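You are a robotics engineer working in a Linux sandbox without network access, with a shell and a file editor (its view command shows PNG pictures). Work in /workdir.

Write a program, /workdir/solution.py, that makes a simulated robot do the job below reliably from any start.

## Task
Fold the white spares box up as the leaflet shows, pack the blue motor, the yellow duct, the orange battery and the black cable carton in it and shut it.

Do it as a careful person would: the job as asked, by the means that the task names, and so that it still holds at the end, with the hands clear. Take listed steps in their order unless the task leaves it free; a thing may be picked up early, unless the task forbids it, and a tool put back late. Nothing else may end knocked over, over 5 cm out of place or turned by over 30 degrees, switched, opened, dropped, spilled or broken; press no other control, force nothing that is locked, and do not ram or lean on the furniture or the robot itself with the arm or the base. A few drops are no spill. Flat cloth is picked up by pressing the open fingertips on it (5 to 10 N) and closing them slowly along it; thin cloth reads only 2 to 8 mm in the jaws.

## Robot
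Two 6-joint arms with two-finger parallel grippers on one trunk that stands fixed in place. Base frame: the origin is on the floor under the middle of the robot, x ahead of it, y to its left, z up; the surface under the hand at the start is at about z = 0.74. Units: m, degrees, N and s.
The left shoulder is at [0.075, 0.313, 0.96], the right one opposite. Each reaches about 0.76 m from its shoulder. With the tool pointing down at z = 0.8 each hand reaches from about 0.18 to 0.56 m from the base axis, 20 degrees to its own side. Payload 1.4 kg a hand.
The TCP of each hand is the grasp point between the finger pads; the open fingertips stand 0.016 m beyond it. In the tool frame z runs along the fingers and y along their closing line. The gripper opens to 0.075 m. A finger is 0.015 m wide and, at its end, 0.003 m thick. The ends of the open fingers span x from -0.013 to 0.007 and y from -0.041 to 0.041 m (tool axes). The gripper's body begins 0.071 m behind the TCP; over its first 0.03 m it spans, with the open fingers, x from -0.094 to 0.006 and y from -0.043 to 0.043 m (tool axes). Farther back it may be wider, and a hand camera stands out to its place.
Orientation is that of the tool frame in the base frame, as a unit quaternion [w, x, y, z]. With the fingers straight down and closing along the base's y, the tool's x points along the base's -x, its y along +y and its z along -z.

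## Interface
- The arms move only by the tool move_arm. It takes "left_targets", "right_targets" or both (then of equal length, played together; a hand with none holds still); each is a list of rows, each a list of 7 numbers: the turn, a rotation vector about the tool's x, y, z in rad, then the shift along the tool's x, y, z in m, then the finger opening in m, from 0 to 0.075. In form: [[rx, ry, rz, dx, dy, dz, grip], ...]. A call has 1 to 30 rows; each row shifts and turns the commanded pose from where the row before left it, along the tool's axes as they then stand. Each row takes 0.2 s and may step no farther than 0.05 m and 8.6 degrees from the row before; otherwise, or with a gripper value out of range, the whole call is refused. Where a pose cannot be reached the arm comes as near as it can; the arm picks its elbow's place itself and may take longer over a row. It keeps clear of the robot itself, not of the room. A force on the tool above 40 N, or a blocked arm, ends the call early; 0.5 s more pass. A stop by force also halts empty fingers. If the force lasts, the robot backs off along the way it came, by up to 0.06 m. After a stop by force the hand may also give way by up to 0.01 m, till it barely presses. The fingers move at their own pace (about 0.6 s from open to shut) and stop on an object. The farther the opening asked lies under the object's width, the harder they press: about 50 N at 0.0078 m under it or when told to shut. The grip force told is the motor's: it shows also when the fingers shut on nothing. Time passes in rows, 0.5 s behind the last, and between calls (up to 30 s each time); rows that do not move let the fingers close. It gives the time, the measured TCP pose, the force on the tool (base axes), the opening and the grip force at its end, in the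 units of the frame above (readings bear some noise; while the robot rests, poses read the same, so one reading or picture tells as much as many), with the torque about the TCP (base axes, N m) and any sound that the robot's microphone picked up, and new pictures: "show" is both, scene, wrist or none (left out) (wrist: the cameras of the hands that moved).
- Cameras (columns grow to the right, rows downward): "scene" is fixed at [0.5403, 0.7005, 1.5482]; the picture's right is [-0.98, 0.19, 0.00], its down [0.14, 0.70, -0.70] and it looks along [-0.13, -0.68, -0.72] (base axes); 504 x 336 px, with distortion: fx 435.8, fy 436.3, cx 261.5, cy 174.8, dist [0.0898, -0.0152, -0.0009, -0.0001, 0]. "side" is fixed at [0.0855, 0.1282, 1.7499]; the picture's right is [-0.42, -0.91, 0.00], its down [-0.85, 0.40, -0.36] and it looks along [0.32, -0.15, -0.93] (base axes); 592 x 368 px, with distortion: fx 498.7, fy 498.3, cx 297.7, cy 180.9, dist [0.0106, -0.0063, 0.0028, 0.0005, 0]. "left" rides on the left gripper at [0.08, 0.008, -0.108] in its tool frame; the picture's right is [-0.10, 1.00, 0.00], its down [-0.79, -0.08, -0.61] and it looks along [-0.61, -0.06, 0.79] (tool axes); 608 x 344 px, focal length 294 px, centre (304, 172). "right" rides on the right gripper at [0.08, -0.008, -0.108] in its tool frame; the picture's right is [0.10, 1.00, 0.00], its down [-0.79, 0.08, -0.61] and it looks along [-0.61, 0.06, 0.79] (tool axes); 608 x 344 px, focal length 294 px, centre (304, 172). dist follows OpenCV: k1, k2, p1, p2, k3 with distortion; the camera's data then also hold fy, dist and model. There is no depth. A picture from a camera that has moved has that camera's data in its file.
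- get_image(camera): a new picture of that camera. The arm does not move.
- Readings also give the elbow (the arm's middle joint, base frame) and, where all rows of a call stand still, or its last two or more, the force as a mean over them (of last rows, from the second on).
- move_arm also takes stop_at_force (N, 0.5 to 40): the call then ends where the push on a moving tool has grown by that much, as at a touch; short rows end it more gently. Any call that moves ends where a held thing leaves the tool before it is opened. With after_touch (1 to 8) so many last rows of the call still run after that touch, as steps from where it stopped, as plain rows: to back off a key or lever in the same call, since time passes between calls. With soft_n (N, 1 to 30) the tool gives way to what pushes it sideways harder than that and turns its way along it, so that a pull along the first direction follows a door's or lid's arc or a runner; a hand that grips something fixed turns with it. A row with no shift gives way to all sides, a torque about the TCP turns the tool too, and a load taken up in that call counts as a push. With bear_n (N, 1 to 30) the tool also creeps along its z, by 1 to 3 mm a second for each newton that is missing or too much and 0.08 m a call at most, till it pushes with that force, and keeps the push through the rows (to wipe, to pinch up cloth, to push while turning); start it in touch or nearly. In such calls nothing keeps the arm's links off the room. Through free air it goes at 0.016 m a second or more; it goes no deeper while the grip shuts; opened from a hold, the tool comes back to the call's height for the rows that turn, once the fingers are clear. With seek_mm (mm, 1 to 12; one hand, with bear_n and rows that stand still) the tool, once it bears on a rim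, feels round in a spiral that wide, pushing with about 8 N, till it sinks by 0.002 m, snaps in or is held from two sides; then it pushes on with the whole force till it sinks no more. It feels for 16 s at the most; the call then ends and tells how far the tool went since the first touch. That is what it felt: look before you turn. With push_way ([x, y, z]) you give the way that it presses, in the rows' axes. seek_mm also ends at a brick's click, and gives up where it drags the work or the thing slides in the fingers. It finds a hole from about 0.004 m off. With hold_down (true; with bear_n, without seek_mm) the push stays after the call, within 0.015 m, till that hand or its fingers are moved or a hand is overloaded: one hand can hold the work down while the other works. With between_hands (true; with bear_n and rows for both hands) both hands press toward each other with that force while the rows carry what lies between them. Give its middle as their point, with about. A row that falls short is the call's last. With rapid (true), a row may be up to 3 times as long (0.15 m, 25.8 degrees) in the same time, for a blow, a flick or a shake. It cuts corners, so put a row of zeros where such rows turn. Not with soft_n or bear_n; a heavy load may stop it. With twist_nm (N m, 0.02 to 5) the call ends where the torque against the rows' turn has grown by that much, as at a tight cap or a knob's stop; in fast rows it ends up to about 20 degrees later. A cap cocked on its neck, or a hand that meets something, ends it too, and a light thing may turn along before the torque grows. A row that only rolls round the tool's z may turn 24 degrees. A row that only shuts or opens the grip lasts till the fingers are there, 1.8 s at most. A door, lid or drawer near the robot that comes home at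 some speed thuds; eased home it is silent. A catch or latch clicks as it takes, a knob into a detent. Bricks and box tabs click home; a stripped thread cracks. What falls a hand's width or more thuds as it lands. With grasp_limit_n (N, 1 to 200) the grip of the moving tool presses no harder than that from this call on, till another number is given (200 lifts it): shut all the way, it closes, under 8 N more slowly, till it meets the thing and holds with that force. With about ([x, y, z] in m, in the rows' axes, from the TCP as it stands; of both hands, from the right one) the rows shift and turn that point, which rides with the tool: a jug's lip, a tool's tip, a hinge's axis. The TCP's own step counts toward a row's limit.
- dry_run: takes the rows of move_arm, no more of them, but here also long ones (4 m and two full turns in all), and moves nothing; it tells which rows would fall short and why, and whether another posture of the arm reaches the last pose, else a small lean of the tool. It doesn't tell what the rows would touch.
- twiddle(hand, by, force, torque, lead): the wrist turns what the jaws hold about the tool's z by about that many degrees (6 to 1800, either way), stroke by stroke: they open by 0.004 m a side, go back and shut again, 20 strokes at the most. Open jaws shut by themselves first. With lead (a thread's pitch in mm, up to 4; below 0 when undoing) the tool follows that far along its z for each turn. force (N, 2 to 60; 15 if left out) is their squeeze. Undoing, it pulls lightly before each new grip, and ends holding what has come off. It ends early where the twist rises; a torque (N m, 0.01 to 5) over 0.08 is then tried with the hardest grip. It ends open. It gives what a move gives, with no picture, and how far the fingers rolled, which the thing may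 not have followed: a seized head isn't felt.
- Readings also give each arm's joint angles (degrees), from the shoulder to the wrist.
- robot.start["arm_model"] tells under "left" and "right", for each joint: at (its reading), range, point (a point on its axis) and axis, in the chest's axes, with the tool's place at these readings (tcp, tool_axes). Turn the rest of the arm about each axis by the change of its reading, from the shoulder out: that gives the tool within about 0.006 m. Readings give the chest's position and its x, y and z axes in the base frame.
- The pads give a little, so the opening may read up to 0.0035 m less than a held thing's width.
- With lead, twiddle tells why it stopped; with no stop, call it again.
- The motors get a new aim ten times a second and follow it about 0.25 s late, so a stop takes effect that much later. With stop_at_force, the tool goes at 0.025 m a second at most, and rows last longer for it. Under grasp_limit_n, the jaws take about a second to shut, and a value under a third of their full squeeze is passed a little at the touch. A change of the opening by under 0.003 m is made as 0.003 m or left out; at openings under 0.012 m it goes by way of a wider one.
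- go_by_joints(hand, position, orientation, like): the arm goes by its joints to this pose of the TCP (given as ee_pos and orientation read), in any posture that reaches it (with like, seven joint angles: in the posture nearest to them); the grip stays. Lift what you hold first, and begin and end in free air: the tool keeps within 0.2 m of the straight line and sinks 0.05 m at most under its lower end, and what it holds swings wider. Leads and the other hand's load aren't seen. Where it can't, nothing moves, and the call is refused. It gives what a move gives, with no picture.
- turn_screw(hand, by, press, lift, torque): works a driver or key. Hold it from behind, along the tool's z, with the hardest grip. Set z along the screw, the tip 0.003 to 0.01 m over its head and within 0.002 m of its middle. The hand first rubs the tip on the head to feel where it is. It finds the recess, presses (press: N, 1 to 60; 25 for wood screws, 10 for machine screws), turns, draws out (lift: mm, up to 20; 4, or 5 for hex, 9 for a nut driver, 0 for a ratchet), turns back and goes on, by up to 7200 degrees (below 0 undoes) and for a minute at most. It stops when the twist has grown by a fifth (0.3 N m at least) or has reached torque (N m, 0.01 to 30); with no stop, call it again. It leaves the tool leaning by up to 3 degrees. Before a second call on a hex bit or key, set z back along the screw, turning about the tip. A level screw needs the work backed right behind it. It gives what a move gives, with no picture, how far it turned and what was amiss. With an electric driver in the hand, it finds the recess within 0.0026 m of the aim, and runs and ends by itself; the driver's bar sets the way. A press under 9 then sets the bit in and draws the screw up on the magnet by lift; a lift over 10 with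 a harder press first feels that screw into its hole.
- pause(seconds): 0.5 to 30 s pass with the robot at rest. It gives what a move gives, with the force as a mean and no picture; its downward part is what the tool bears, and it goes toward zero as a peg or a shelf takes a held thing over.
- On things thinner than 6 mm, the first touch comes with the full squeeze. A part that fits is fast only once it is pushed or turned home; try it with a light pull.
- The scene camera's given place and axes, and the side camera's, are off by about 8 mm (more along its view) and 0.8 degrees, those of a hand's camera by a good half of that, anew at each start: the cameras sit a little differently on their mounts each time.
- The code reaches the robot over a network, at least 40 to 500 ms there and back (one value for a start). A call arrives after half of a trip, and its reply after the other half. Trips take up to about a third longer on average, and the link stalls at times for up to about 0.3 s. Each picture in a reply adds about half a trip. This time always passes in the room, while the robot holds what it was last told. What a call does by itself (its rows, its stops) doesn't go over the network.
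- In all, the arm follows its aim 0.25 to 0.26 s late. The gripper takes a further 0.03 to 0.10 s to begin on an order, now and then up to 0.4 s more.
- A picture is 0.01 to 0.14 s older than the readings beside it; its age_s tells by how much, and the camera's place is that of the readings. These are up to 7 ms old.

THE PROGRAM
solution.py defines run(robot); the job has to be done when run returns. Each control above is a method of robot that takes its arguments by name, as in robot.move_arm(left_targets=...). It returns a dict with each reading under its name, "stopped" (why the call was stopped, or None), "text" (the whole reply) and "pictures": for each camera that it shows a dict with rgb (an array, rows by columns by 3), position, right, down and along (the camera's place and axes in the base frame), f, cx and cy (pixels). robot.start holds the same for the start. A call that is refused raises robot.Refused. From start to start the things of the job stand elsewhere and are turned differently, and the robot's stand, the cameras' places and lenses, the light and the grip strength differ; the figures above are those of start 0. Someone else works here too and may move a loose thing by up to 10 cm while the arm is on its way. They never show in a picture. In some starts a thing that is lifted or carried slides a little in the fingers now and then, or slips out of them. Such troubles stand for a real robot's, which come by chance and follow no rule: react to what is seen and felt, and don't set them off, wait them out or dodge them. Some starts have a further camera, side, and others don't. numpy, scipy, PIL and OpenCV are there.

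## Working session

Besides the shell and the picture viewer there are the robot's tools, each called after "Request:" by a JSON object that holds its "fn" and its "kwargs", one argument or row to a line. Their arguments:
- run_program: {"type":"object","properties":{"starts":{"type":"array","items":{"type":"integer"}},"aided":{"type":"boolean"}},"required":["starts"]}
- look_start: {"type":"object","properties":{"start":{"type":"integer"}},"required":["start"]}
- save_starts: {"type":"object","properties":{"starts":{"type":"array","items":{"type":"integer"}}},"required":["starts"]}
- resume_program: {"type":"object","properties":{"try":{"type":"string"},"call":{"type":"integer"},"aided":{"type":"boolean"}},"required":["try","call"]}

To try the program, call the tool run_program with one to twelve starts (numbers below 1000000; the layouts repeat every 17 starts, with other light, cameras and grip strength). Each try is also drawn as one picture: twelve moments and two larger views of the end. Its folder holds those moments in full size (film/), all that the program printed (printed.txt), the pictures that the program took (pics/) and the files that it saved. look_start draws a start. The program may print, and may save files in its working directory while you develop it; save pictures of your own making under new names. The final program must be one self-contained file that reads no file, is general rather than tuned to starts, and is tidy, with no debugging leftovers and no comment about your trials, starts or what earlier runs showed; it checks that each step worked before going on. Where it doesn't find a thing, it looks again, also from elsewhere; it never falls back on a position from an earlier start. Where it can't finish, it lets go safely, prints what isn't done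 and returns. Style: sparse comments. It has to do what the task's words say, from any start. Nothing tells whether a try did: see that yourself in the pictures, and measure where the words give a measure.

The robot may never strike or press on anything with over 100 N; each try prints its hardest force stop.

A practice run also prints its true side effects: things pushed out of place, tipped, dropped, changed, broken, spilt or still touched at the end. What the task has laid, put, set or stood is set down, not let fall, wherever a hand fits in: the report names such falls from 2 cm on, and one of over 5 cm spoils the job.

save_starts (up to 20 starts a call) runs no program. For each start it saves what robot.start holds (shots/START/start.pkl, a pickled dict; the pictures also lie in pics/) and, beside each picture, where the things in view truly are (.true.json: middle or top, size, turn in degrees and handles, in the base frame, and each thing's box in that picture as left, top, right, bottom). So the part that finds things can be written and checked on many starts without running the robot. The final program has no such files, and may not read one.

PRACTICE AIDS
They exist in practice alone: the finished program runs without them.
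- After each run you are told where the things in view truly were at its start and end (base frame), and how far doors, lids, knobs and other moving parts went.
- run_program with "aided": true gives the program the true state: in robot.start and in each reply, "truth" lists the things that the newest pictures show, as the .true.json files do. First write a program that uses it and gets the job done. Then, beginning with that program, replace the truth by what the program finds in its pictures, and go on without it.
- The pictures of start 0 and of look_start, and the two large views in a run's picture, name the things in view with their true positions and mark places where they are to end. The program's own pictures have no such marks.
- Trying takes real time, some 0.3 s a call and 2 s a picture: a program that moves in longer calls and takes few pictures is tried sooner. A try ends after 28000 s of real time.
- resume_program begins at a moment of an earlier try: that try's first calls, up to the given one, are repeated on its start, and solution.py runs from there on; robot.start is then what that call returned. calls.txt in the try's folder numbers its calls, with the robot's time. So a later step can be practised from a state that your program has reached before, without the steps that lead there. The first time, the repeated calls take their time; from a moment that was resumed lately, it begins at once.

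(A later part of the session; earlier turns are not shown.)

View /workdir/v/s0_side.png

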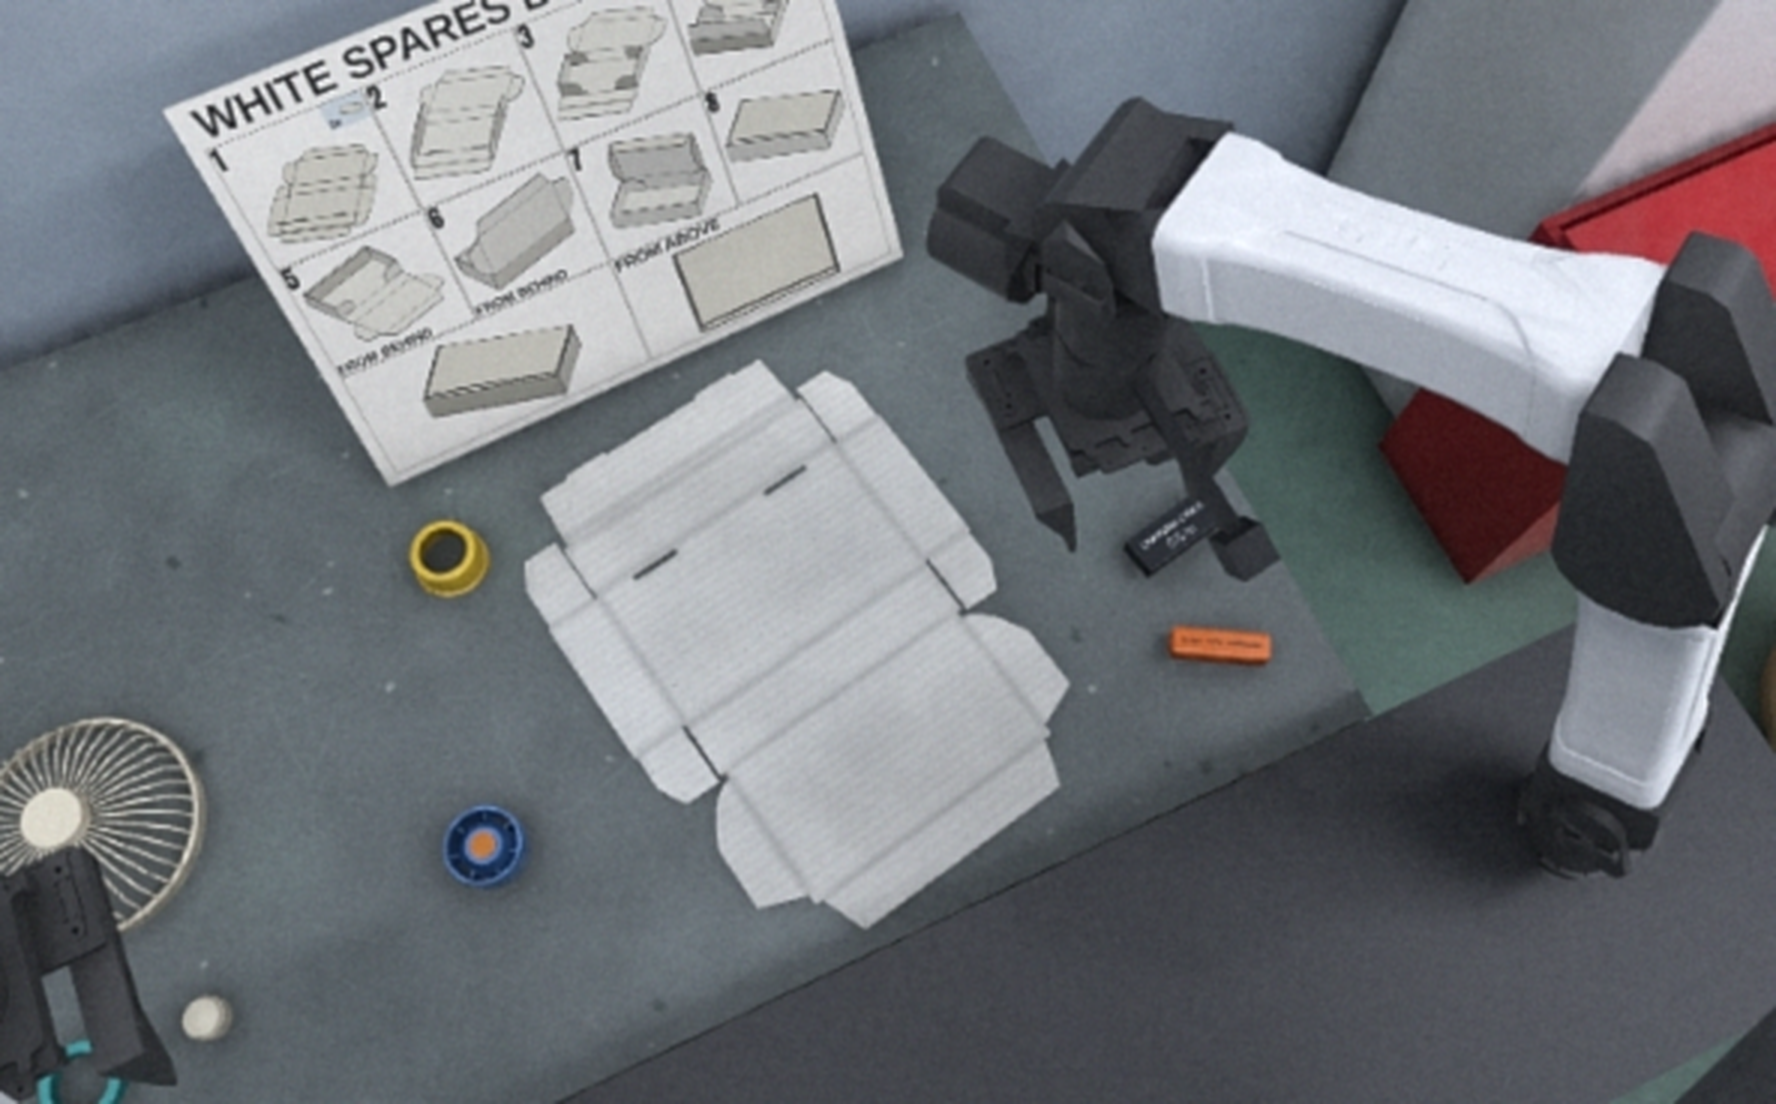

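View /workdir/v/all_side.png

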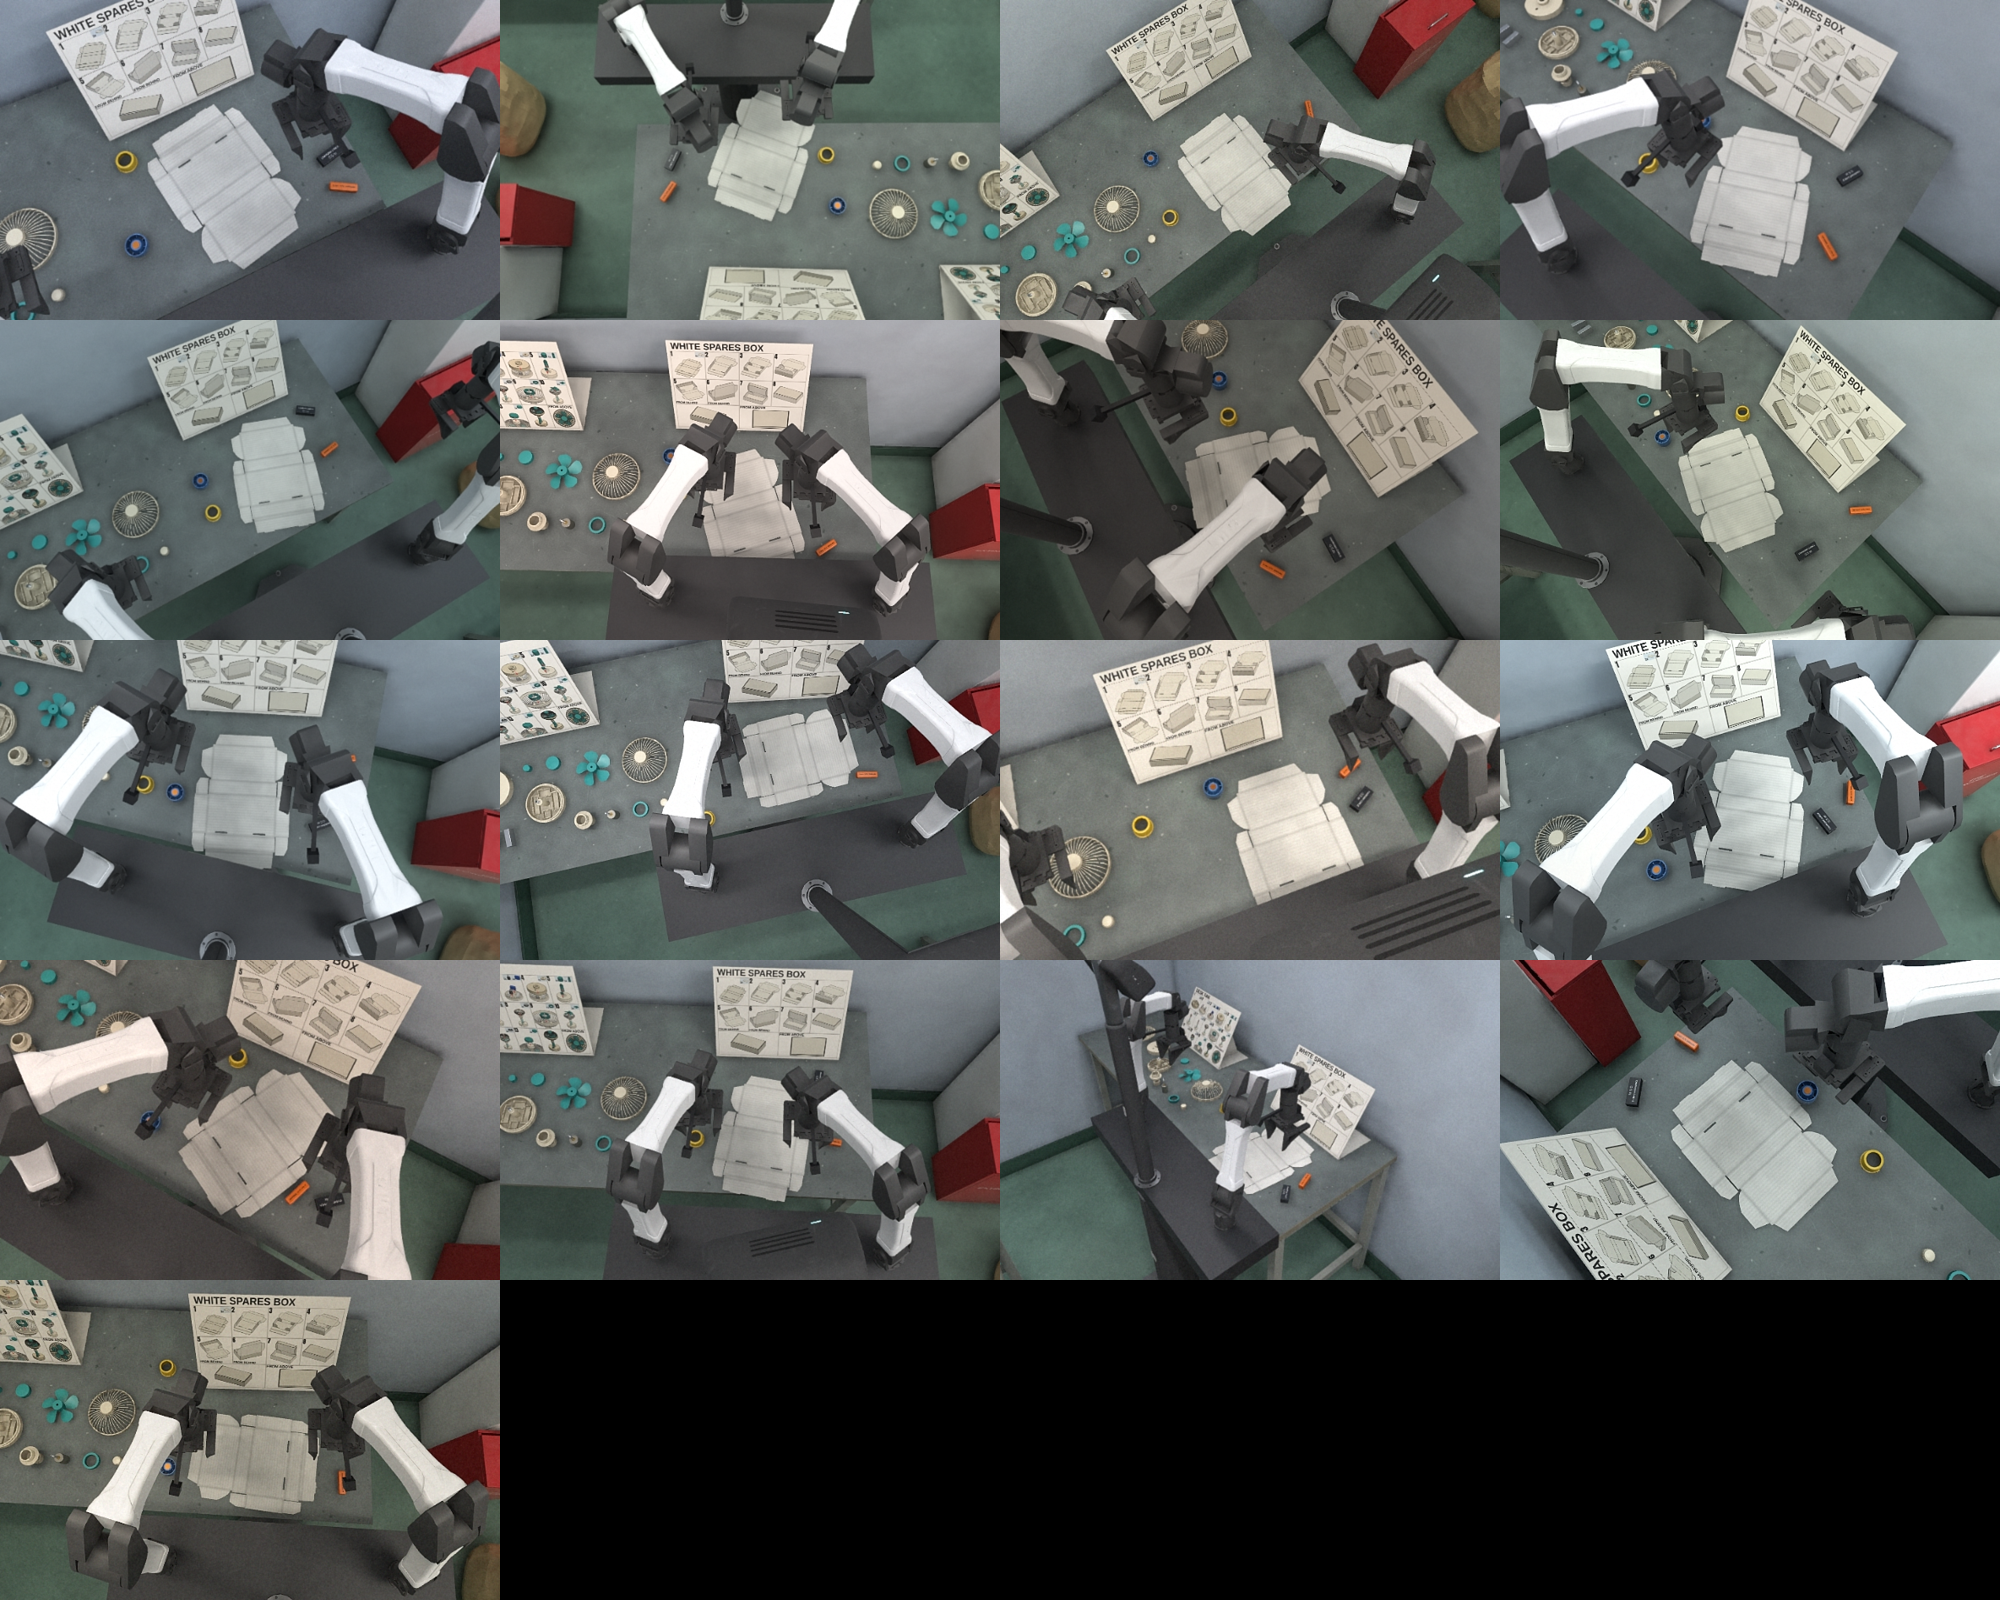

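View /workdir/v/all_scene.png

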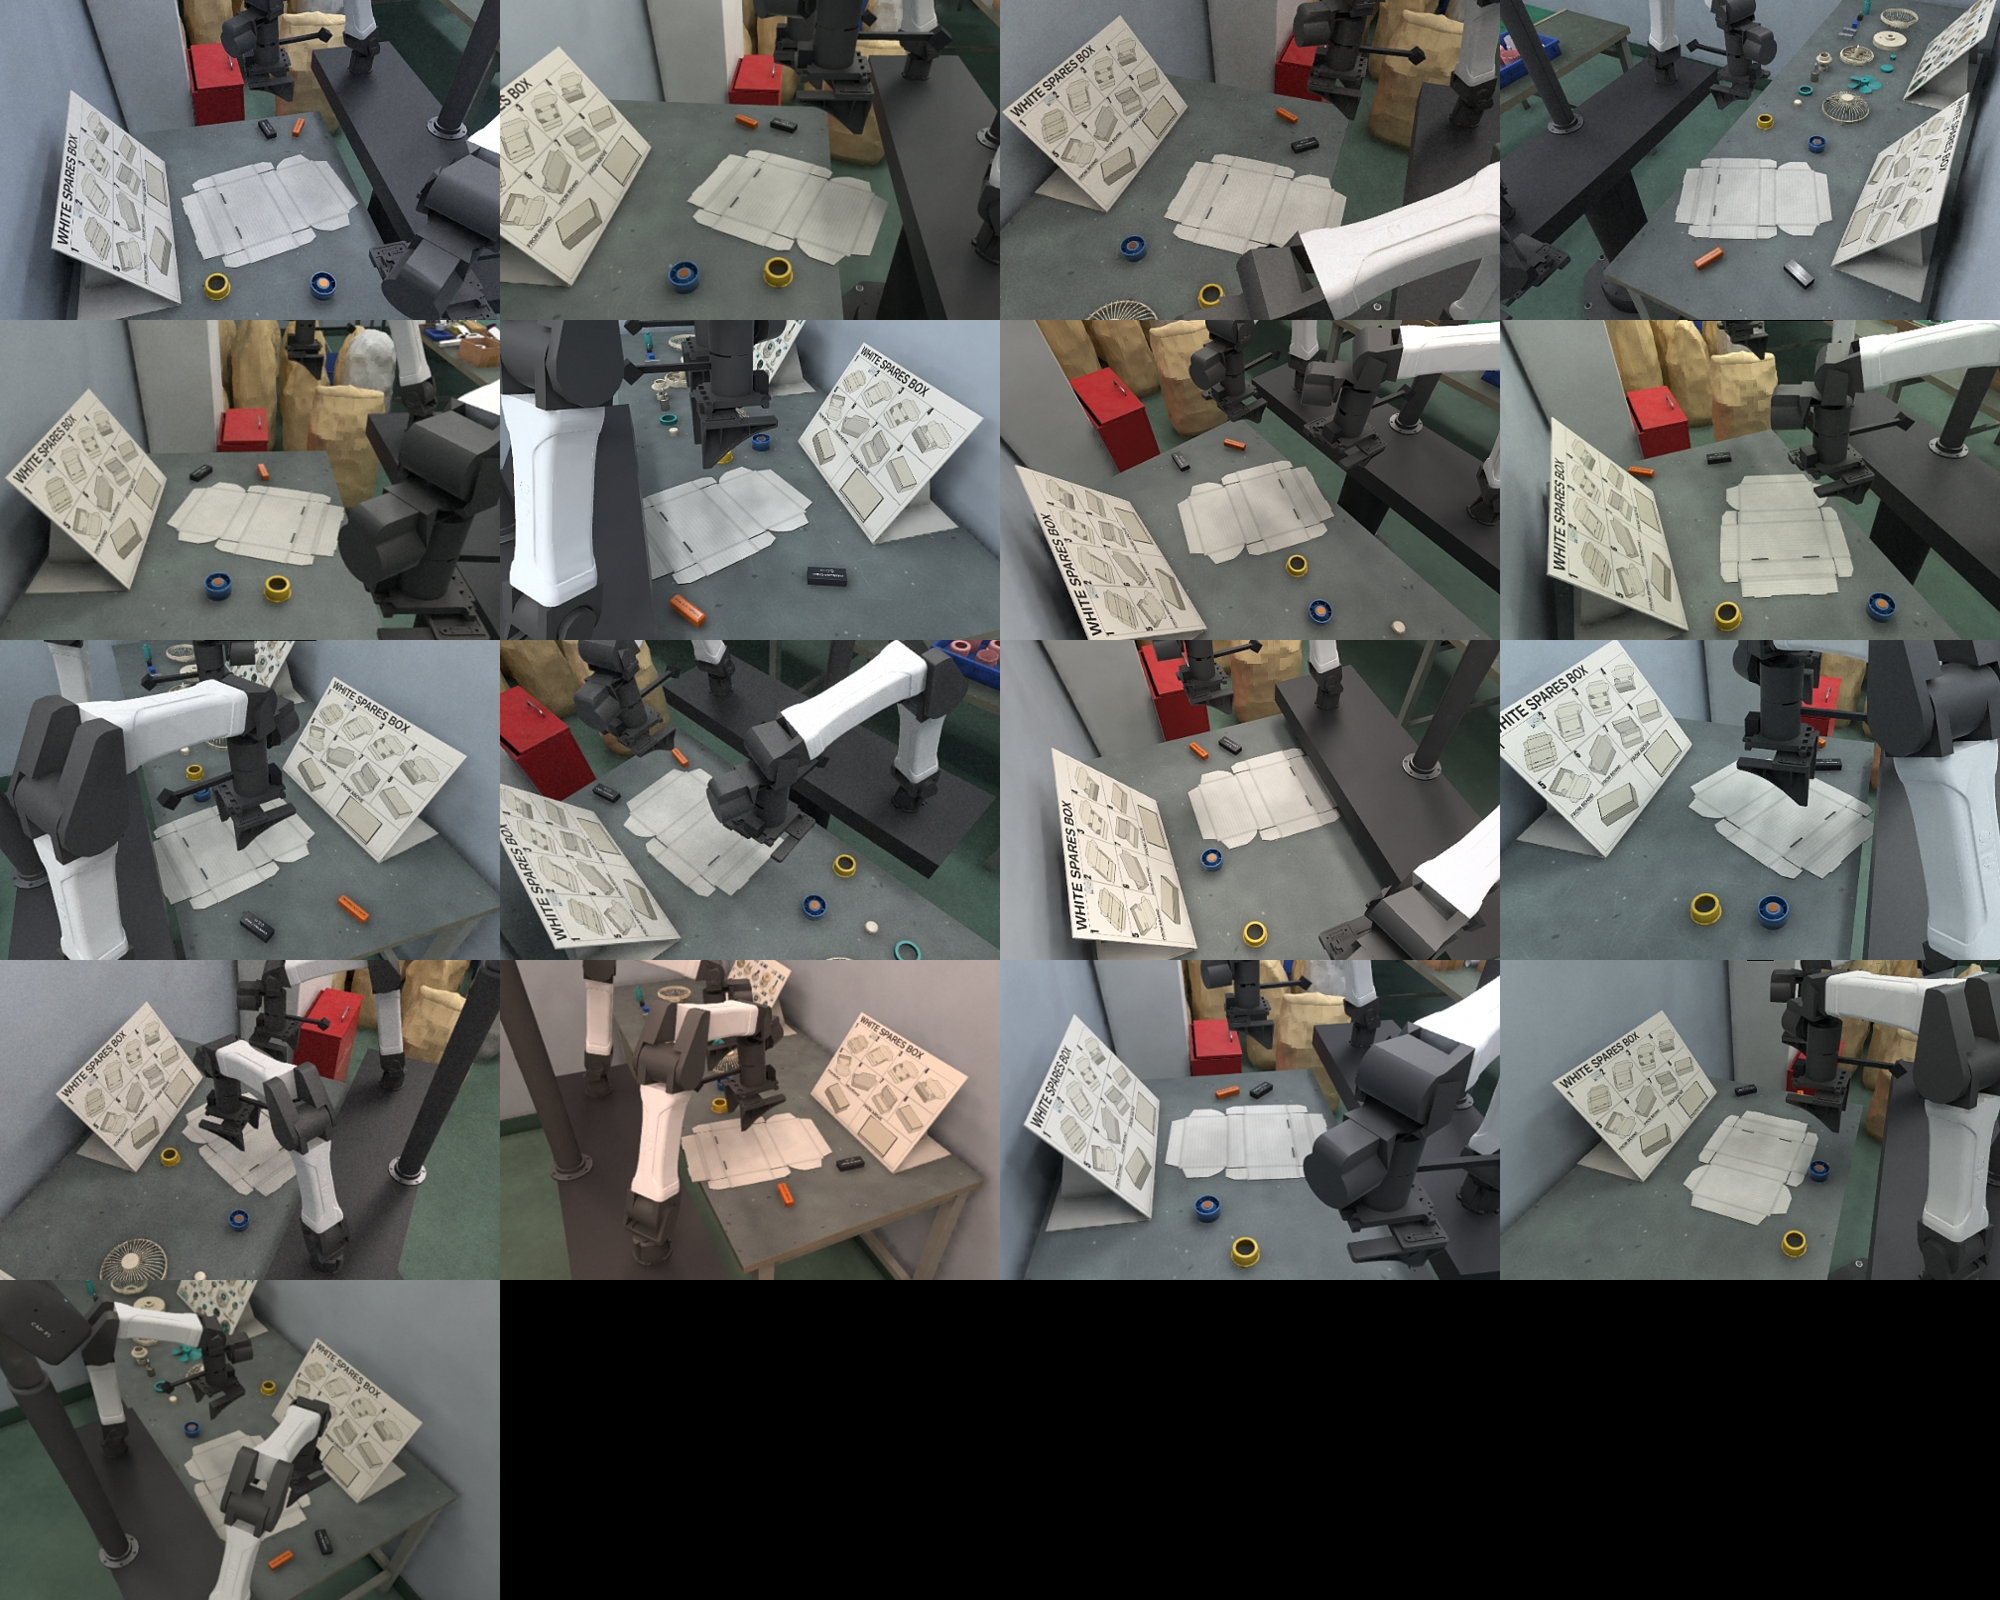

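```bash
cd /workdir; python3 -c "
import json,glob,pickle
names=set()
for s in range(17):
    T={}
    for f in glob.glob(f'shots/{s}/pics/*.true.json'):
        for t in json.load(open(f))['things']: T[t['name']]=t
    names|=set(T)
    d=pickle.load(open(f'shots/{s}/start.pkl','rb'))
    print(s,[ (n.split()[-1],T[n]['centre'],T[n]['yaw']) for n in ['white spares box','blue motor','yellow duct','orange battery','black cable carton'] if n in T], T['white spares box']['size'], 'chest',d['chest position'],d['chest axes'][0])
print(sorted(names))
import numpy as np
for s in [0,3]:
    T={}
    for f in glob.glob(f'shots/{s}/pics/*.true.json'):
        for t in json.load(open(f))['things']: T[t['name']]=t
    for n,t in T.items():
        t.pop('box',None)
        print(t)
"
```

```text
0 [('box', [0.442, 0.069, 0.741], 101.0), ('motor', [0.34, 0.307, 0.754], -18.0), ('duct', [0.546, 0.265, 0.753], 122.0), ('battery', [0.26, -0.199, 0.75], -120.0), ('carton', [0.348, -0.211, 0.749], -78.0)] [0.203, 0.118, 0.003] chest [0.0001, 0.0001, 0.96] [1.0, -0.0002, 0.0]
1 [('box', [0.416, 0.074, 0.741], 70.0), ('motor', [0.542, 0.318, 0.754], 79.0), ('duct', [0.383, 0.293, 0.753], -23.0), ('battery', [0.495, -0.211, 0.75], 147.0), ('carton', [0.394, -0.202, 0.749], -25.0)] [0.203, 0.118, 0.003] chest [0.0001, 0.0, 0.9601] [1.0, 0.0, 0.0]
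2 [('box', [0.521, 0.013, 0.741], 91.0), ('motor', [0.681, 0.214, 0.754], 172.0), ('duct', [0.485, 0.271, 0.753], 12.0), ('battery', [0.494, -0.32, 0.75], -27.0), ('carton', [0.416, -0.216, 0.749], 39.0)] [0.203, 0.118, 0.003] chest [0.0001, -0.0001, 0.9599] [1.0, -0.0002, 0.0]
3 [('box', [0.431, 0.058, 0.741], -65.0), ('motor', [0.549, 0.329, 0.754], -21.0), ('duct', [0.364, 0.364, 0.753], -78.0), ('battery', [0.472, -0.148, 0.75], 64.0), ('carton', [0.669, -0.094, 0.749], 158.0)] [0.203, 0.118, 0.003] chest [-0.0001, 0.0, 0.9601] [1.0, -0.0002, 0.0]
4 [('box', [0.444, -0.065, 0.741], -107.0), ('motor', [0.565, 0.163, 0.754], 112.0), ('duct', [0.453, 0.17, 0.753], -113.0), ('battery', [0.469, -0.282, 0.75], 101.0), ('carton', [0.638, -0.285, 0.749], -123.0)] [0.203, 0.118, 0.003] chest [-0.0001, -0.0, 0.96] [1.0, -0.0002, 0.0]
5 [('box', [0.265, 0.056, 0.741], -72.0), ('motor', [0.48, 0.324, 0.754], 113.0), ('duct', [0.368, 0.293, 0.753], 35.0), ('battery', [0.21, -0.169, 0.75], -56.0), ('carton', [0.458, -0.162, 0.749], 160.0)] [0.203, 0.118, 0.003] chest [-0.0, -0.0, 0.9599] [1.0, -0.0002, 0.0]
6 [('box', [0.371, -0.07, 0.741], -108.0), ('motor', [0.477, 0.234, 0.754], -65.0), ('duct', [0.441, 0.118, 0.753], -11.0), ('battery', [0.321, -0.312, 0.75], -59.0), ('carton', [0.488, -0.353, 0.749], -95.0)] [0.203, 0.118, 0.003] chest [-0.0001, -0.0001, 0.9598] [1.0, -0.0002, 0.0]
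7 [('box', [0.41, 0.022, 0.741], 159.0), ('motor', [0.324, 0.259, 0.754], -72.0), ('duct', [0.596, 0.156, 0.753], -93.0), ('battery', [0.651, -0.354, 0.75], 143.0), ('carton', [0.437, -0.332, 0.749], -13.0)] [0.203, 0.118, 0.003] chest [0.0001, 0.0002, 0.96] [1.0, -0.0002, 0.0]
8 [('box', [0.296, 0.027, 0.741], -80.0), ('motor', [0.314, 0.23, 0.754], 98.0), ('duct', [0.318, 0.329, 0.753], 74.0), ('battery', [0.524, -0.238, 0.75], 112.0), ('carton', [0.323, -0.209, 0.749], 122.0)] [0.203, 0.118, 0.003] chest [-0.0, 0.0002, 0.9598] [1.0, -0.0002, 0.0]
9 [('box', [0.372, -0.009, 0.741], -178.0), ('motor', [0.363, 0.293, 0.754], 112.0), ('duct', [0.234, 0.279, 0.753], -159.0), ('battery', [0.263, -0.267, 0.75], -101.0), ('carton', [0.477, -0.306, 0.749], -77.0)] [0.203, 0.118, 0.003] chest [-0.0, 0.0, 0.9599] [1.0, -0.0002, 0.0]
10 [('box', [0.258, -0.127, 0.741], -90.0), ('motor', [0.496, 0.023, 0.754], -42.0), ('duct', [0.46, 0.225, 0.753], 76.0), ('battery', [0.43, -0.344, 0.75], -67.0), ('carton', [0.338, -0.335, 0.749], 120.0)] [0.203, 0.118, 0.003] chest [-0.0001, 0.0, 0.9599] [1.0, -0.0002, 0.0]
11 [('box', [0.32, -0.127, 0.741], -119.0), ('motor', [0.306, 0.129, 0.754], -38.0), ('duct', [0.416, 0.148, 0.753], -115.0), ('battery', [0.329, -0.433, 0.75], -28.0), ('carton', [0.28, -0.331, 0.749], 15.0)] [0.203, 0.118, 0.003] chest [-0.0001, -0.0001, 0.9598] [1.0, 0.0, 0.0]
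12 [('box', [0.355, -0.009, 0.741], -116.0), ('motor', [0.295, 0.239, 0.754], -1.0), ('duct', [0.56, 0.128, 0.753], 32.0), ('battery', [0.317, -0.175, 0.75], 159.0), ('carton', [0.337, -0.254, 0.749], 131.0)] [0.203, 0.118, 0.003] chest [0.0001, 0.0001, 0.9599] [1.0, -0.0002, 0.0]
13 [('box', [0.365, 0.034, 0.741], -98.0), ('motor', [0.445, 0.357, 0.754], -2.0), ('duct', [0.388, 0.245, 0.753], -75.0), ('battery', [0.396, -0.182, 0.75], -99.0), ('carton', [0.605, -0.148, 0.749], 174.0)] [0.203, 0.118, 0.003] chest [0.0002, 0.0002, 0.9601] [1.0, -0.0002, 0.0]
14 [('box', [0.359, -0.051, 0.741], -95.0), ('motor', [0.519, 0.168, 0.754], 50.0), ('duct', [0.458, 0.278, 0.753], -168.0), ('battery', [0.441, -0.258, 0.75], 21.0), ('carton', [0.346, -0.259, 0.749], -139.0)] [0.203, 0.118, 0.003] chest [0.0, 0.0002, 0.9601] [1.0, -0.0002, 0.0]
15 [('box', [0.467, -0.028, 0.741], -1.0), ('motor', [0.296, 0.02, 0.754], -57.0), ('duct', [0.303, 0.237, 0.753], -42.0), ('battery', [0.42, -0.284, 0.75], 102.0), ('carton', [0.599, -0.272, 0.749], 42.0)] [0.203, 0.118, 0.003] chest [-0.0001, 0.0, 0.9599] [1.0, -0.0002, 0.0]
16 [('box', [0.336, 0.039, 0.741], -4.0), ('motor', [0.304, 0.344, 0.754], 138.0), ('duct', [0.62, 0.385, 0.753], -30.0), ('battery', [0.288, -0.182, 0.75], 2.0), ('carton', [0.415, -0.197, 0.749], 71.0)] [0.203, 0.118, 0.003] chest [0.0001, -0.0002, 0.9599] [1.0, 0.0, 0.0]
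['black cable carton', 'blue motor', 'desk fan base', 'desk fan motor', 'front guard', 'guard ring nut', 'orange battery', 'propeller', 'spinner nut', 'white spares box', 'white spares box back wall', 'white spares box front wall', 'white spares box inner wall', 'white spares box inside', 'white spares box left back ear', 'white spares box left front ear', 'white spares box left lid wing', 'white spares box left side', 'white spares box lid', 'white spares box lid flap', 'white spares box right back ear', 'white spares box right front ear', 'white spares box right lid wing', 'white spares box right side', 'white spares box wall top', 'yellow duct']
{'name': 'white spares box', 'centre': [0.442, 0.069, 0.741], 'size': [0.203, 0.118, 0.003], 'yaw': 101.0, 'tilt': 0, 'foot_top_z': [0.74, 0.743]}
{'name': 'blue motor', 'centre': [0.34, 0.307, 0.754], 'size': [0.05, 0.05, 0.028], 'yaw': -18.0, 'tilt': 0, 'foot_top_z': [0.74, 0.768]}
{'name': 'white spares box inside', 'top': [0.44, 0.069, 0.743], 'size': [0.176, 0.081], 'yaw': 101.0}
{'name': 'yellow duct', 'centre': [0.546, 0.265, 0.753], 'size': [0.052, 0.052, 0.026], 'yaw': 122.0, 'tilt': 0, 'foot_top_z': [0.74, 0.766]}
{'name': 'orange battery', 'centre': [0.26, -0.199, 0.75], 'size': [0.068, 0.02, 0.02], 'yaw': -120.0, 'tilt': 0, 'foot_top_z': [0.74, 0.76]}
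{'name': 'black cable carton', 'centre': [0.348, -0.211, 0.749], 'size': [0.068, 0.028, 0.018], 'yaw': -78.0, 'tilt': 0, 'foot_top_z': [0.74, 0.758]}
{'name': 'white spares box left lid wing', 'centre': [0.309, -0.071, 0.741], 'handles': [[0.302, -0.082, 0.741]], 'moves': 'turns', 'axis': [-0.98, -0.19, 0.0], 'pivot': [0.309, -0.055, 0.741], 'now': 0.0, 'shut_open': [90.0, 0.0]}
{'name': 'white spares box left back ear', 'centre': [0.387, -0.066, 0.741], 'handles': [[0.369, -0.061, 0.741]], 'moves': 'turns', 'axis': [-0.19, 0.98, 0.0], 'pivot': [0.41, -0.062, 0.741], 'now': 0.0, 'shut_open': [90.0, 0.0]}
{'name': 'spinner nut', 'centre': [0.315, 0.505, 0.749], 'size': [0.026, 0.026, 0.018], 'yaw': -90.0, 'tilt': 0, 'foot_top_z': [0.74, 0.758]}
{'name': 'white spares box left side', 'centre': [0.465, -0.051, 0.741], 'moves': 'turns', 'axis': [-0.98, -0.19, 0.0], 'pivot': [0.461, -0.03, 0.741], 'now': 0.0, 'shut_open': [90.0, 0.0]}
{'name': 'white spares box lid', 'centre': [0.29, 0.04, 0.741], 'moves': 'turns', 'axis': [-0.19, 0.98, 0.0], 'pivot': [0.343, 0.05, 0.741], 'now': -0.0, 'shut_open': [90.0, 0.0]}
{'name': 'white spares box lid flap', 'centre': [0.221, 0.026, 0.741], 'handles': [[0.213, 0.025, 0.741]], 'moves': 'turns', 'axis': [-0.19, 0.98, 0.0], 'pivot': [0.237, 0.029, 0.741], 'now': 0.0, 'shut_open': [90.0, 0.0]}
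{'name': 'guard ring nut', 'centre': [0.31, 0.585, 0.746], 'size': [0.049, 0.049, 0.013], 'yaw': -90.0, 'tilt': 0, 'foot_top_z': [0.74, 0.753]}
{'name': 'white spares box back wall', 'centre': [0.363, 0.054, 0.741], 'moves': 'turns', 'axis': [-0.19, 0.98, 0.0], 'pivot': [0.384, 0.058, 0.741], 'now': -0.0, 'shut_open': [90.0, 0.0]}
{'name': 'desk fan motor', 'centre': [0.31, 0.67, 0.778], 'size': [0.028, 0.028, 0.076], 'yaw': -90.0, 'tilt': 0, 'foot_top_z': [0.74, 0.816]}
{'name': 'white spares box left front ear', 'centre': [0.545, -0.035, 0.741], 'handles': [[0.562, -0.023, 0.741]], 'moves': 'turns', 'axis': [0.19, -0.98, 0.0], 'pivot': [0.52, -0.041, 0.741], 'now': -0.0, 'shut_open': [90.0, 0.0]}
{'name': 'white spares box', 'centre': [0.431, 0.058, 0.741], 'size': [0.203, 0.118, 0.003], 'yaw': -65.0, 'tilt': 0, 'foot_top_z': [0.74, 0.743]}
{'name': 'blue motor', 'centre': [0.549, 0.329, 0.754], 'size': [0.05, 0.05, 0.028], 'yaw': -21.0, 'tilt': 0, 'foot_top_z': [0.74, 0.768]}
{'name': 'white spares box inside', 'top': [0.432, 0.059, 0.743], 'size': [0.176, 0.081], 'yaw': -65.0}
{'name': 'yellow duct', 'centre': [0.364, 0.364, 0.753], 'size': [0.052, 0.052, 0.026], 'yaw': -78.0, 'tilt': 0, 'foot_top_z': [0.74, 0.766]}
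{'name': 'orange battery', 'centre': [0.472, -0.148, 0.75], 'size': [0.068, 0.02, 0.02], 'yaw': 64.0, 'tilt': 0, 'foot_top_z': [0.74, 0.76]}
{'name': 'black cable carton', 'centre': [0.669, -0.094, 0.749], 'size': [0.068, 0.028, 0.018], 'yaw': 158.0, 'tilt': 0, 'foot_top_z': [0.74, 0.758]}
{'name': 'white spares box left side', 'centre': [0.379, 0.169, 0.741], 'moves': 'turns', 'axis': [0.91, 0.42, 0.0], 'pivot': [0.388, 0.15, 0.741], 'now': 0.0, 'shut_open': [90.0, 0.0]}
{'name': 'white spares box left front ear', 'centre': [0.305, 0.135, 0.741], 'handles': [[0.291, 0.119, 0.741]], 'moves': 'turns', 'axis': [-0.42, 0.91, 0.0], 'pivot': [0.328, 0.146, 0.741], 'now': -0.0, 'shut_open': [90.0, 0.0]}
{'name': 'white spares box left back ear', 'centre': [0.451, 0.202, 0.741], 'handles': [[0.47, 0.202, 0.741]], 'moves': 'turns', 'axis': [0.42, -0.91, 0.0], 'pivot': [0.429, 0.193, 0.741], 'now': 0.0, 'shut_open': [90.0, 0.0]}
{'name': 'white spares box front wall', 'centre': [0.358, 0.025, 0.741], 'moves': 'turns', 'axis': [-0.42, 0.91, 0.0], 'pivot': [0.377, 0.033, 0.741], 'now': -0.0, 'shut_open': [90.0, 0.0]}
{'name': 'white spares box wall top', 'centre': [0.337, 0.015, 0.741], 'moves': 'turns', 'axis': [-0.42, 0.91, 0.0], 'pivot': [0.34, 0.016, 0.741], 'now': -0.0, 'shut_open': [90.0, 0.0]}
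{'name': 'white spares box left lid wing', 'centre': [0.525, 0.226, 0.741], 'handles': [[0.529, 0.239, 0.741]], 'moves': 'turns', 'axis': [0.91, 0.42, 0.0], 'pivot': [0.53, 0.212, 0.741], 'now': 0.0, 'shut_open': [90.0, 0.0]}
{'name': 'white spares box inner wall', 'centre': [0.316, 0.005, 0.741], 'handles': [[0.305, 0.0, 0.741]], 'moves': 'turns', 'axis': [-0.42, 0.91, 0.0], 'pivot': [0.334, 0.013, 0.741], 'now': 0.0, 'shut_open': [90.0, 0.0]}
{'name': 'white spares box back wall', 'centre': [0.503, 0.092, 0.741], 'moves': 'turns', 'axis': [0.42, -0.91, 0.0], 'pivot': [0.484, 0.083, 0.741], 'now': -0.0, 'shut_open': [90.0, 0.0]}
{'name': 'white spares box lid', 'centre': [0.571, 0.124, 0.741], 'moves': 'turns', 'axis': [0.42, -0.91, 0.0], 'pivot': [0.521, 0.101, 0.741], 'now': -0.0, 'shut_open': [90.0, 0.0]}
{'name': 'white spares box right side', 'centre': [0.482, -0.052, 0.741], 'moves': 'turns', 'axis': [-0.91, -0.42, 0.0], 'pivot': [0.474, -0.034, 0.741], 'now': 0.0, 'shut_open': [90.0, 0.0]}
```

```bash
cd /workdir
cat > solution.py <<'E'
import numpy as np, json
from scipy.spatial.transform import Rotation as Rot
from PIL import Image
def quat(q): return Rot.from_quat([q[1],q[2],q[3],q[0]]).as_matrix()
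def run(robot):
    last=robot.start
    print(robot.start.keys())
    print([m for m in dir(robot) if not m.startswith('_')])
    for t in last['truth']: print(t)
    cmd={h:(np.array(last[h+'_ee_pos']),quat(last[h+'_orientation'])) for h in ('left','right')}
    def go(h,p,R,g=0.075,show='wrist'):
        p0,R0=cmd[h]; p=np.array(p,float)
        rv=Rot.from_matrix(R0.T@R).as_rotvec()
        n=int(max(np.ceil(np.linalg.norm(p-p0)/0.03),np.ceil(np.linalg.norm(rv)/0.12),1))
        rows=[];Rc=R0
        for i in range(n):
            rows.append([*(rv/n),*(Rc.T@(p-p0)/n),g]); Rc=Rc@Rot.from_rotvec(rv/n).as_matrix()
        r=robot.move_arm(**{h+'_targets':rows},show=show)
        cmd[h]=(p,R)
        print('go',h,p,'->',r[h+'_ee_pos'],np.degrees(Rot.from_matrix(R.T@quat(r[h+'_orientation'])).as_rotvec()).round(1),r['stopped'])
        print(r['text'])
        return r
    D=np.diag([-1.,1,-1])
    def Ry(a): return Rot.from_euler('y',a,degrees=True).as_matrix()
    go('right',[0.45,-0.05,0.97],Ry(-25)@D)
    go('right',[0.55,0.0,0.98],Ry(-25)@D)
    go('right',[0.58,0.1,1.0],Ry(-25)@D)
    go('right',[0.58,-0.02,0.92],Ry(-25)@D)
    go('right',[0.38,0.06,0.9],Ry(20)@D)
    go('right',[0.45,0.06,0.82],Ry(0)@D)
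    r=go('right',[0.45,0.06,0.82],Ry(0)@D)
    print(r.keys())
    for t in r['truth']: print(t)
E
```

```text
(no output)
```

Request:
{"fn": "run_program", "kwargs": {
  "starts": [0],
  "aided": true
}}

```text
start 0: the program ran to its end; ended at 11 s after 7 calls; force stops 0; side effects: none; picture: runs/002_start0/film.png
truly, at the start (base frame, m): white spares box middle [0.442, 0.069, 0.741], turned 101.0 degrees; blue motor middle [0.34, 0.307, 0.754], turned -18.0 degrees; white spares box inside top [0.44, 0.069, 0.743], turned 101.0 degrees; yellow duct middle [0.546, 0.265, 0.753], turned 122.0 degrees; orange battery middle [0.26, -0.199, 0.75], turned -120.0 degrees; black cable carton middle [0.348, -0.211, 0.749], turned -78.0 degrees; white spares box left lid wing middle [0.309, -0.071, 0.741], turned to 0.0 degrees (shut 90.0, open 0.0); white spares box left back ear middle [0.387, -0.066, 0.741], turned to 0.0 degrees (shut 90.0, open 0.0); spinner nut middle [0.315, 0.505, 0.749], turned -90.0 degrees; white spares box left side middle [0.465, -0.051, 0.741], turned to 0.0 degrees (shut 90.0, open 0.0); white spares box lid middle [0.29, 0.04, 0.741], turned to -0.0 degrees (shut 90.0, open 0.0); white spares box lid flap middle [0.221, 0.026, 0.741], turned to 0.0 degrees (shut 90.0, open 0.0); guard ring nut middle [0.31, 0.585, 0.746], turned -90.0 degrees; white spares box back wall middle [0.363, 0.054, 0.741], turned to -0.0 degrees (shut 90.0, open 0.0); desk fan motor middle [0.31, 0.67, 0.778], turned -90.0 degrees; white spares box left front ear middle [0.545, -0.035, 0.741], turned to -0.0 degrees (shut 90.0, open 0.0)
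truly, at the end (base frame, m): white spares box middle [0.442, 0.069, 0.741], turned 101.0 degrees; blue motor middle [0.34, 0.307, 0.754], turned -18.0 degrees; white spares box inside top [0.44, 0.069, 0.743], turned 101.0 degrees; yellow duct middle [0.546, 0.265, 0.753], turned 122.0 degrees; orange battery middle [0.26, -0.199, 0.75], turned -120.0 degrees; black cable carton middle [0.348, -0.211, 0.749], turned -78.0 degrees; white spares box left back ear middle [0.387, -0.066, 0.741], turned to 0.0 degrees (shut 90.0, open 0.0); white spares box left lid wing middle [0.309, -0.071, 0.741], turned to 0.0 degrees (shut 90.0, open 0.0); white spares box left side middle [0.465, -0.051, 0.741], turned to 0.0 degrees (shut 90.0, open 0.0); white spares box back wall middle [0.363, 0.054, 0.741], turned to -0.0 degrees (shut 90.0, open 0.0); white spares box lid middle [0.29, 0.04, 0.741], turned to -0.0 degrees (shut 90.0, open 0.0); white spares box left front ear middle [0.545, -0.035, 0.741], turned to -0.0 degrees (shut 90.0, open 0.0); white spares box lid flap middle [0.221, 0.026, 0.741], turned to 0.0 degrees (shut 90.0, open 0.0); white spares box front wall middle [0.52, 0.084, 0.741], turned to -0.0 degrees (shut 90.0, open 0.0); white spares box wall top middle [0.543, 0.089, 0.741], turned to -0.0 degrees (shut 90.0, open 0.0); white spares box inner wall middle [0.566, 0.093, 0.741], turned to 0.0 degrees (shut 90.0, open 0.0)
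truly, parts that move: white spares box left lid wing turns from 90 (shut) to 0 (open) degrees: 0 at the start, 0 to 0 on the way, 0 at the end; white spares box left back ear turns from 90 (shut) to 0 (open) degrees: 0 at the start, 0 to 0 on the way, 0 at the end; white spares box left side turns from 90 (shut) to 0 (open) degrees: 0 at the start, 0 to 0 on the way, 0 at the end; white spares box lid turns from 90 (shut) to 0 (open) degrees: -0 at the start, -0 to -0 on the way, -0 at the end; white spares box lid flap turns from 90 (shut) to 0 (open) degrees: 0 at the start, 0 to 0 on the way, 0 at the end; white spares box back wall turns from 90 (shut) to 0 (open) degrees: -0 at the start, -0 to -0 on the way, -0 at the end; white spares box left front ear turns from 90 (shut) to 0 (open) degrees: -0 at the start, -0 to -0 on the way, -0 at the end; white spares box front wall turns from 90 (shut) to 0 (open) degrees: -0 at the start, -0 to -0 on the way, -0 at the end
: 'yellow duct', 'centre': [0.546, 0.265, 0.753], 'size': [0.052, 0.052, 0.026], 'yaw': 122.0, 'tilt': 0, 'foot_top_z': [0.74, 0.766]}
{'name': 'orange battery', 'centre': [0.26, -0.199, 0.75], 'size': [0.068, 0.02, 0.02], 'yaw': -120.0, 'tilt': 0, 'foot_top_z': [0.74, 0.76]}
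{'name': 'black cable carton', 'centre': [0.348, -0.211, 0.749], 'size': [0.068, 0.028, 0.018], 'yaw': -78.0, 'tilt': 0, 'foot_top_z': [0.74, 0.758]}
{'name': 'white spares box left back ear', 'centre': [0.387, -0.066, 0.741], 'handles': [[0.369, -0.061, 0.741]], 'moves': 'turns', 'axis': [-0.19, 0.98, 0.0], 'pivot': [0.41, -0.062, 0.741], 'now': 0.0, 'shut_open': [90.0, 0.0]}
{'name': 'white spares box left lid wing', 'centre': [0.309, -0.071, 0.741], 'handles': [[0.302, -0.082, 0.741]], 'moves': 'turns', 'axis': [-0.98, -0.19, 0.0], 'pivot': [0.309, -0.055, 0.741], 'now': 0.0, 'shut_open': [90.0, 0.0]}
{'name': 'white spares box left side', 'centre': [0.465, -0.051, 0.741], 'moves': 'turns', 'axis': [-0.98, -0.19, 0.0], 'pivot': [0.461, -0.03, 0.741], 'now': 0.0, 'shut_open': [90.0, 0.0]}
{'name': 'white spares box back wall', 'centre': [0.363, 0.054, 0.741], 'moves': 'turns', 'axis': [-0.19, 0.98, 0.0], 'pivot': [0.384, 0.058, 0.741], 'now': -0.0, 'shut_open': [90.0, 0.0]}
{'name': 'white spares box lid', 'centre': [0.29, 0.04, 0.741], 'moves': 'turns', 'axis': [-0.19, 0.98, 0.0], 'pivot': [0.343, 0.05, 0.741], 'now': -0.0, 'shut_open': [90.0, 0.0]}
{'name': 'white spares box left front ear', 'centre': [0.545, -0.035, 0.741], 'handles': [[0.562, -0.023, 0.741]], 'moves': 'turns', 'axis': [0.19, -0.98, 0.0], 'pivot': [0.52, -0.041, 0.741], 'now': -0.0, 'shut_open': [90.0, 0.0]}
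{'name': 'white spares box lid flap', 'centre': [0.221, 0.026, 0.741], 'handles': [[0.213, 0.025, 0.741]], 'moves': 'turns', 'axis': [-0.19, 0.98, 0.0], 'pivot': [0.237, 0.029, 0.741], 'now': 0.0, 'shut_open': [90.0, 0.0]}
{'name': 'white spares box front wall', 'centre': [0.52, 0.084, 0.741], 'moves': 'turns', 'axis': [0.19, -0.98, 0.0], 'pivot': [0.5, 0.08, 0.741], 'now': -0.0, 'shut_open': [90.0, 0.0]}
{'name': 'white spares box wall top', 'centre': [0.543, 0.089, 0.741], 'moves': 'turns', 'axis': [0.19, -0.98, 0.0], 'pivot': [0.54, 0.088, 0.741], 'now': -0.0, 'shut_open': [90.0, 0.0]}
{'name': 'white spares box inner wall', 'centre': [0.566, 0.093, 0.741], 'handles': [[0.578, 0.096, 0.741]], 'moves': 'turns', 'axis': [0.19, -0.98, 0.0], 'pivot': [0.547, 0.09, 0.741], 'now': 0.0, 'shut_open': [90.0, 0.0]}
```

```bash
cd /workdir; ls runs/002_start0 runs/002_start0/*/; cat runs/002_start0/calls.txt; head -3 runs/002_start0/printed.txt | cut -c1-900; grep '^go' runs/002_start0/printed.txt; grep -A22 '^go' runs/002_start0/printed.txt | tail -26 | cut -c1-600
```

```text
runs/002_start0:
calls.txt
film
film.png
pics
printed.txt
solution.py

runs/002_start0/film/:
00_0s.png
01_0s.png
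02_0s.png
03_6s.png
04_6s.png
05_6s.png
06_6s.png
07_6s.png
08_6s.png
09_11s.png
10_11s.png
11_11s.png

runs/002_start0/pics/:
000_left.json
000_left.png
000_right.json
000_right.png
000_scene.json
000_scene.png
000_side.json
000_side.png
001_right.json
001_right.png
002_right.json
002_right.png
003_right.json
003_right.png
004_right.json
004_right.png
006_right.json
006_right.png
007_right.json
007_right.png
008_right.json
008_right.png
1 1.9 s move_arm
2 3.3 s move_arm
3 4.2 s move_arm
4 6.0 s move_arm
5 8.4 s move_arm
6 9.9 s move_arm
7 10.9 s move_arm
dict_keys(['stopped', 'text', 'time', 'left_ee_pos', 'left_orientation', 'left_force', 'left_torque', 'left_finger_gap', 'left_finger_force', 'left_joint angles', 'left_elbow', 'right_ee_pos', 'right_orientation', 'right_force', 'right_torque', 'right_finger_gap', 'right_finger_force', 'right_joint angles', 'right_elbow', 'chest position', 'chest axes', 'truth', 'pictures', 'arm_model'])
['Refused', 'start']
{'name': 'white spares box', 'centre': [0.442, 0.069, 0.741], 'size': [0.203, 0.118, 0.003], 'yaw': 101.0, 'tilt': 0, 'foot_top_z': [0.74, 0.743]}
go right [ 0.45 -0.05  0.97] -> [0.4479, -0.052, 0.973] [-0.3  0.5  0.4] None
go right [0.55 0.   0.98] -> [0.5155, -0.0109, 0.9862] [-2.9 -4.1  1.3] None
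go right [0.58 0.1  1.  ] -> [0.529, -0.0011, 0.9839] [-4.6 -6.7  2.1] None
go right [ 0.58 -0.02  0.92] -> [0.4986, -0.1429, 0.8866] [ 0.8  1.6 -0.2] None
go right [0.38 0.06 0.9 ] -> [0.3106, -0.061, 0.8791] [-0.6 -1.8 -0.3] None
go right [0.45 0.06 0.82] -> [0.3767, -0.0579, 0.8007] [-0.9 -0.5 -0.1] None
go right [0.45 0.06 0.82] -> [0.3766, -0.0579, 0.8008] [-0.9 -0.5 -0.1] None
right joints allow a turn about the tool's z of: [80.0, -160.0]
chest position: [0.0001, 0.0001, 0.96]
chest axes: [[1.0, 0.0, 0.0], [0.0, 1.0, 0.0], [0.0, 0.0, 1.0]]
go right [0.45 0.06 0.82] -> [0.3766, -0.0579, 0.8008] [-0.9 -0.5 -0.1] None
time: 10.9
left_ee_pos: [0.241, 0.4876, 0.9968]
left_orientation: [0.001, -0.001, 1.0, 0.005]
left_force: [0.0, -0.2, -0.2]
left_mean force: [-0.02, -0.27, 0.25]
left_torque: [0.02, -0.01, 0.0]
left_finger_gap: 0.0749
left_finger_force: 0.1
left_joint angles: [-39.6, 4.2, 0.0, 96.4, 78.9, 90.4, -39.5]
left_elbow: [0.09, 0.325, 1.2231]
right_ee_pos: [0.3766, -0.0579, 0.8008]
right_orientation: [0.004, -0.001, 1.0, 0.008]
right_force: [-0.2, 0.1, 2.0]
right_mean force: [-0.66, 0.11, 1.21]
right_torque: [0.03, 0.01, 0.0]
right_finger_gap: 0.0749
right_finger_force: 0.0
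right_joint angles: [33.7, 43.9, 0.0, 85.5, 49.8, 89.5, 33.6]
right_elbow: [0.2292, -0.1871, 1.15]
right joints allow a turn about the tool's z of: [80.0, -160.0]
chest position: [0.0001, 0.0001, 0.96]
chest axes: [[1.0, 0.0, 0.0], [0.0, 1.0, 0.0], [0.0, 0.0, 1.0]]
```

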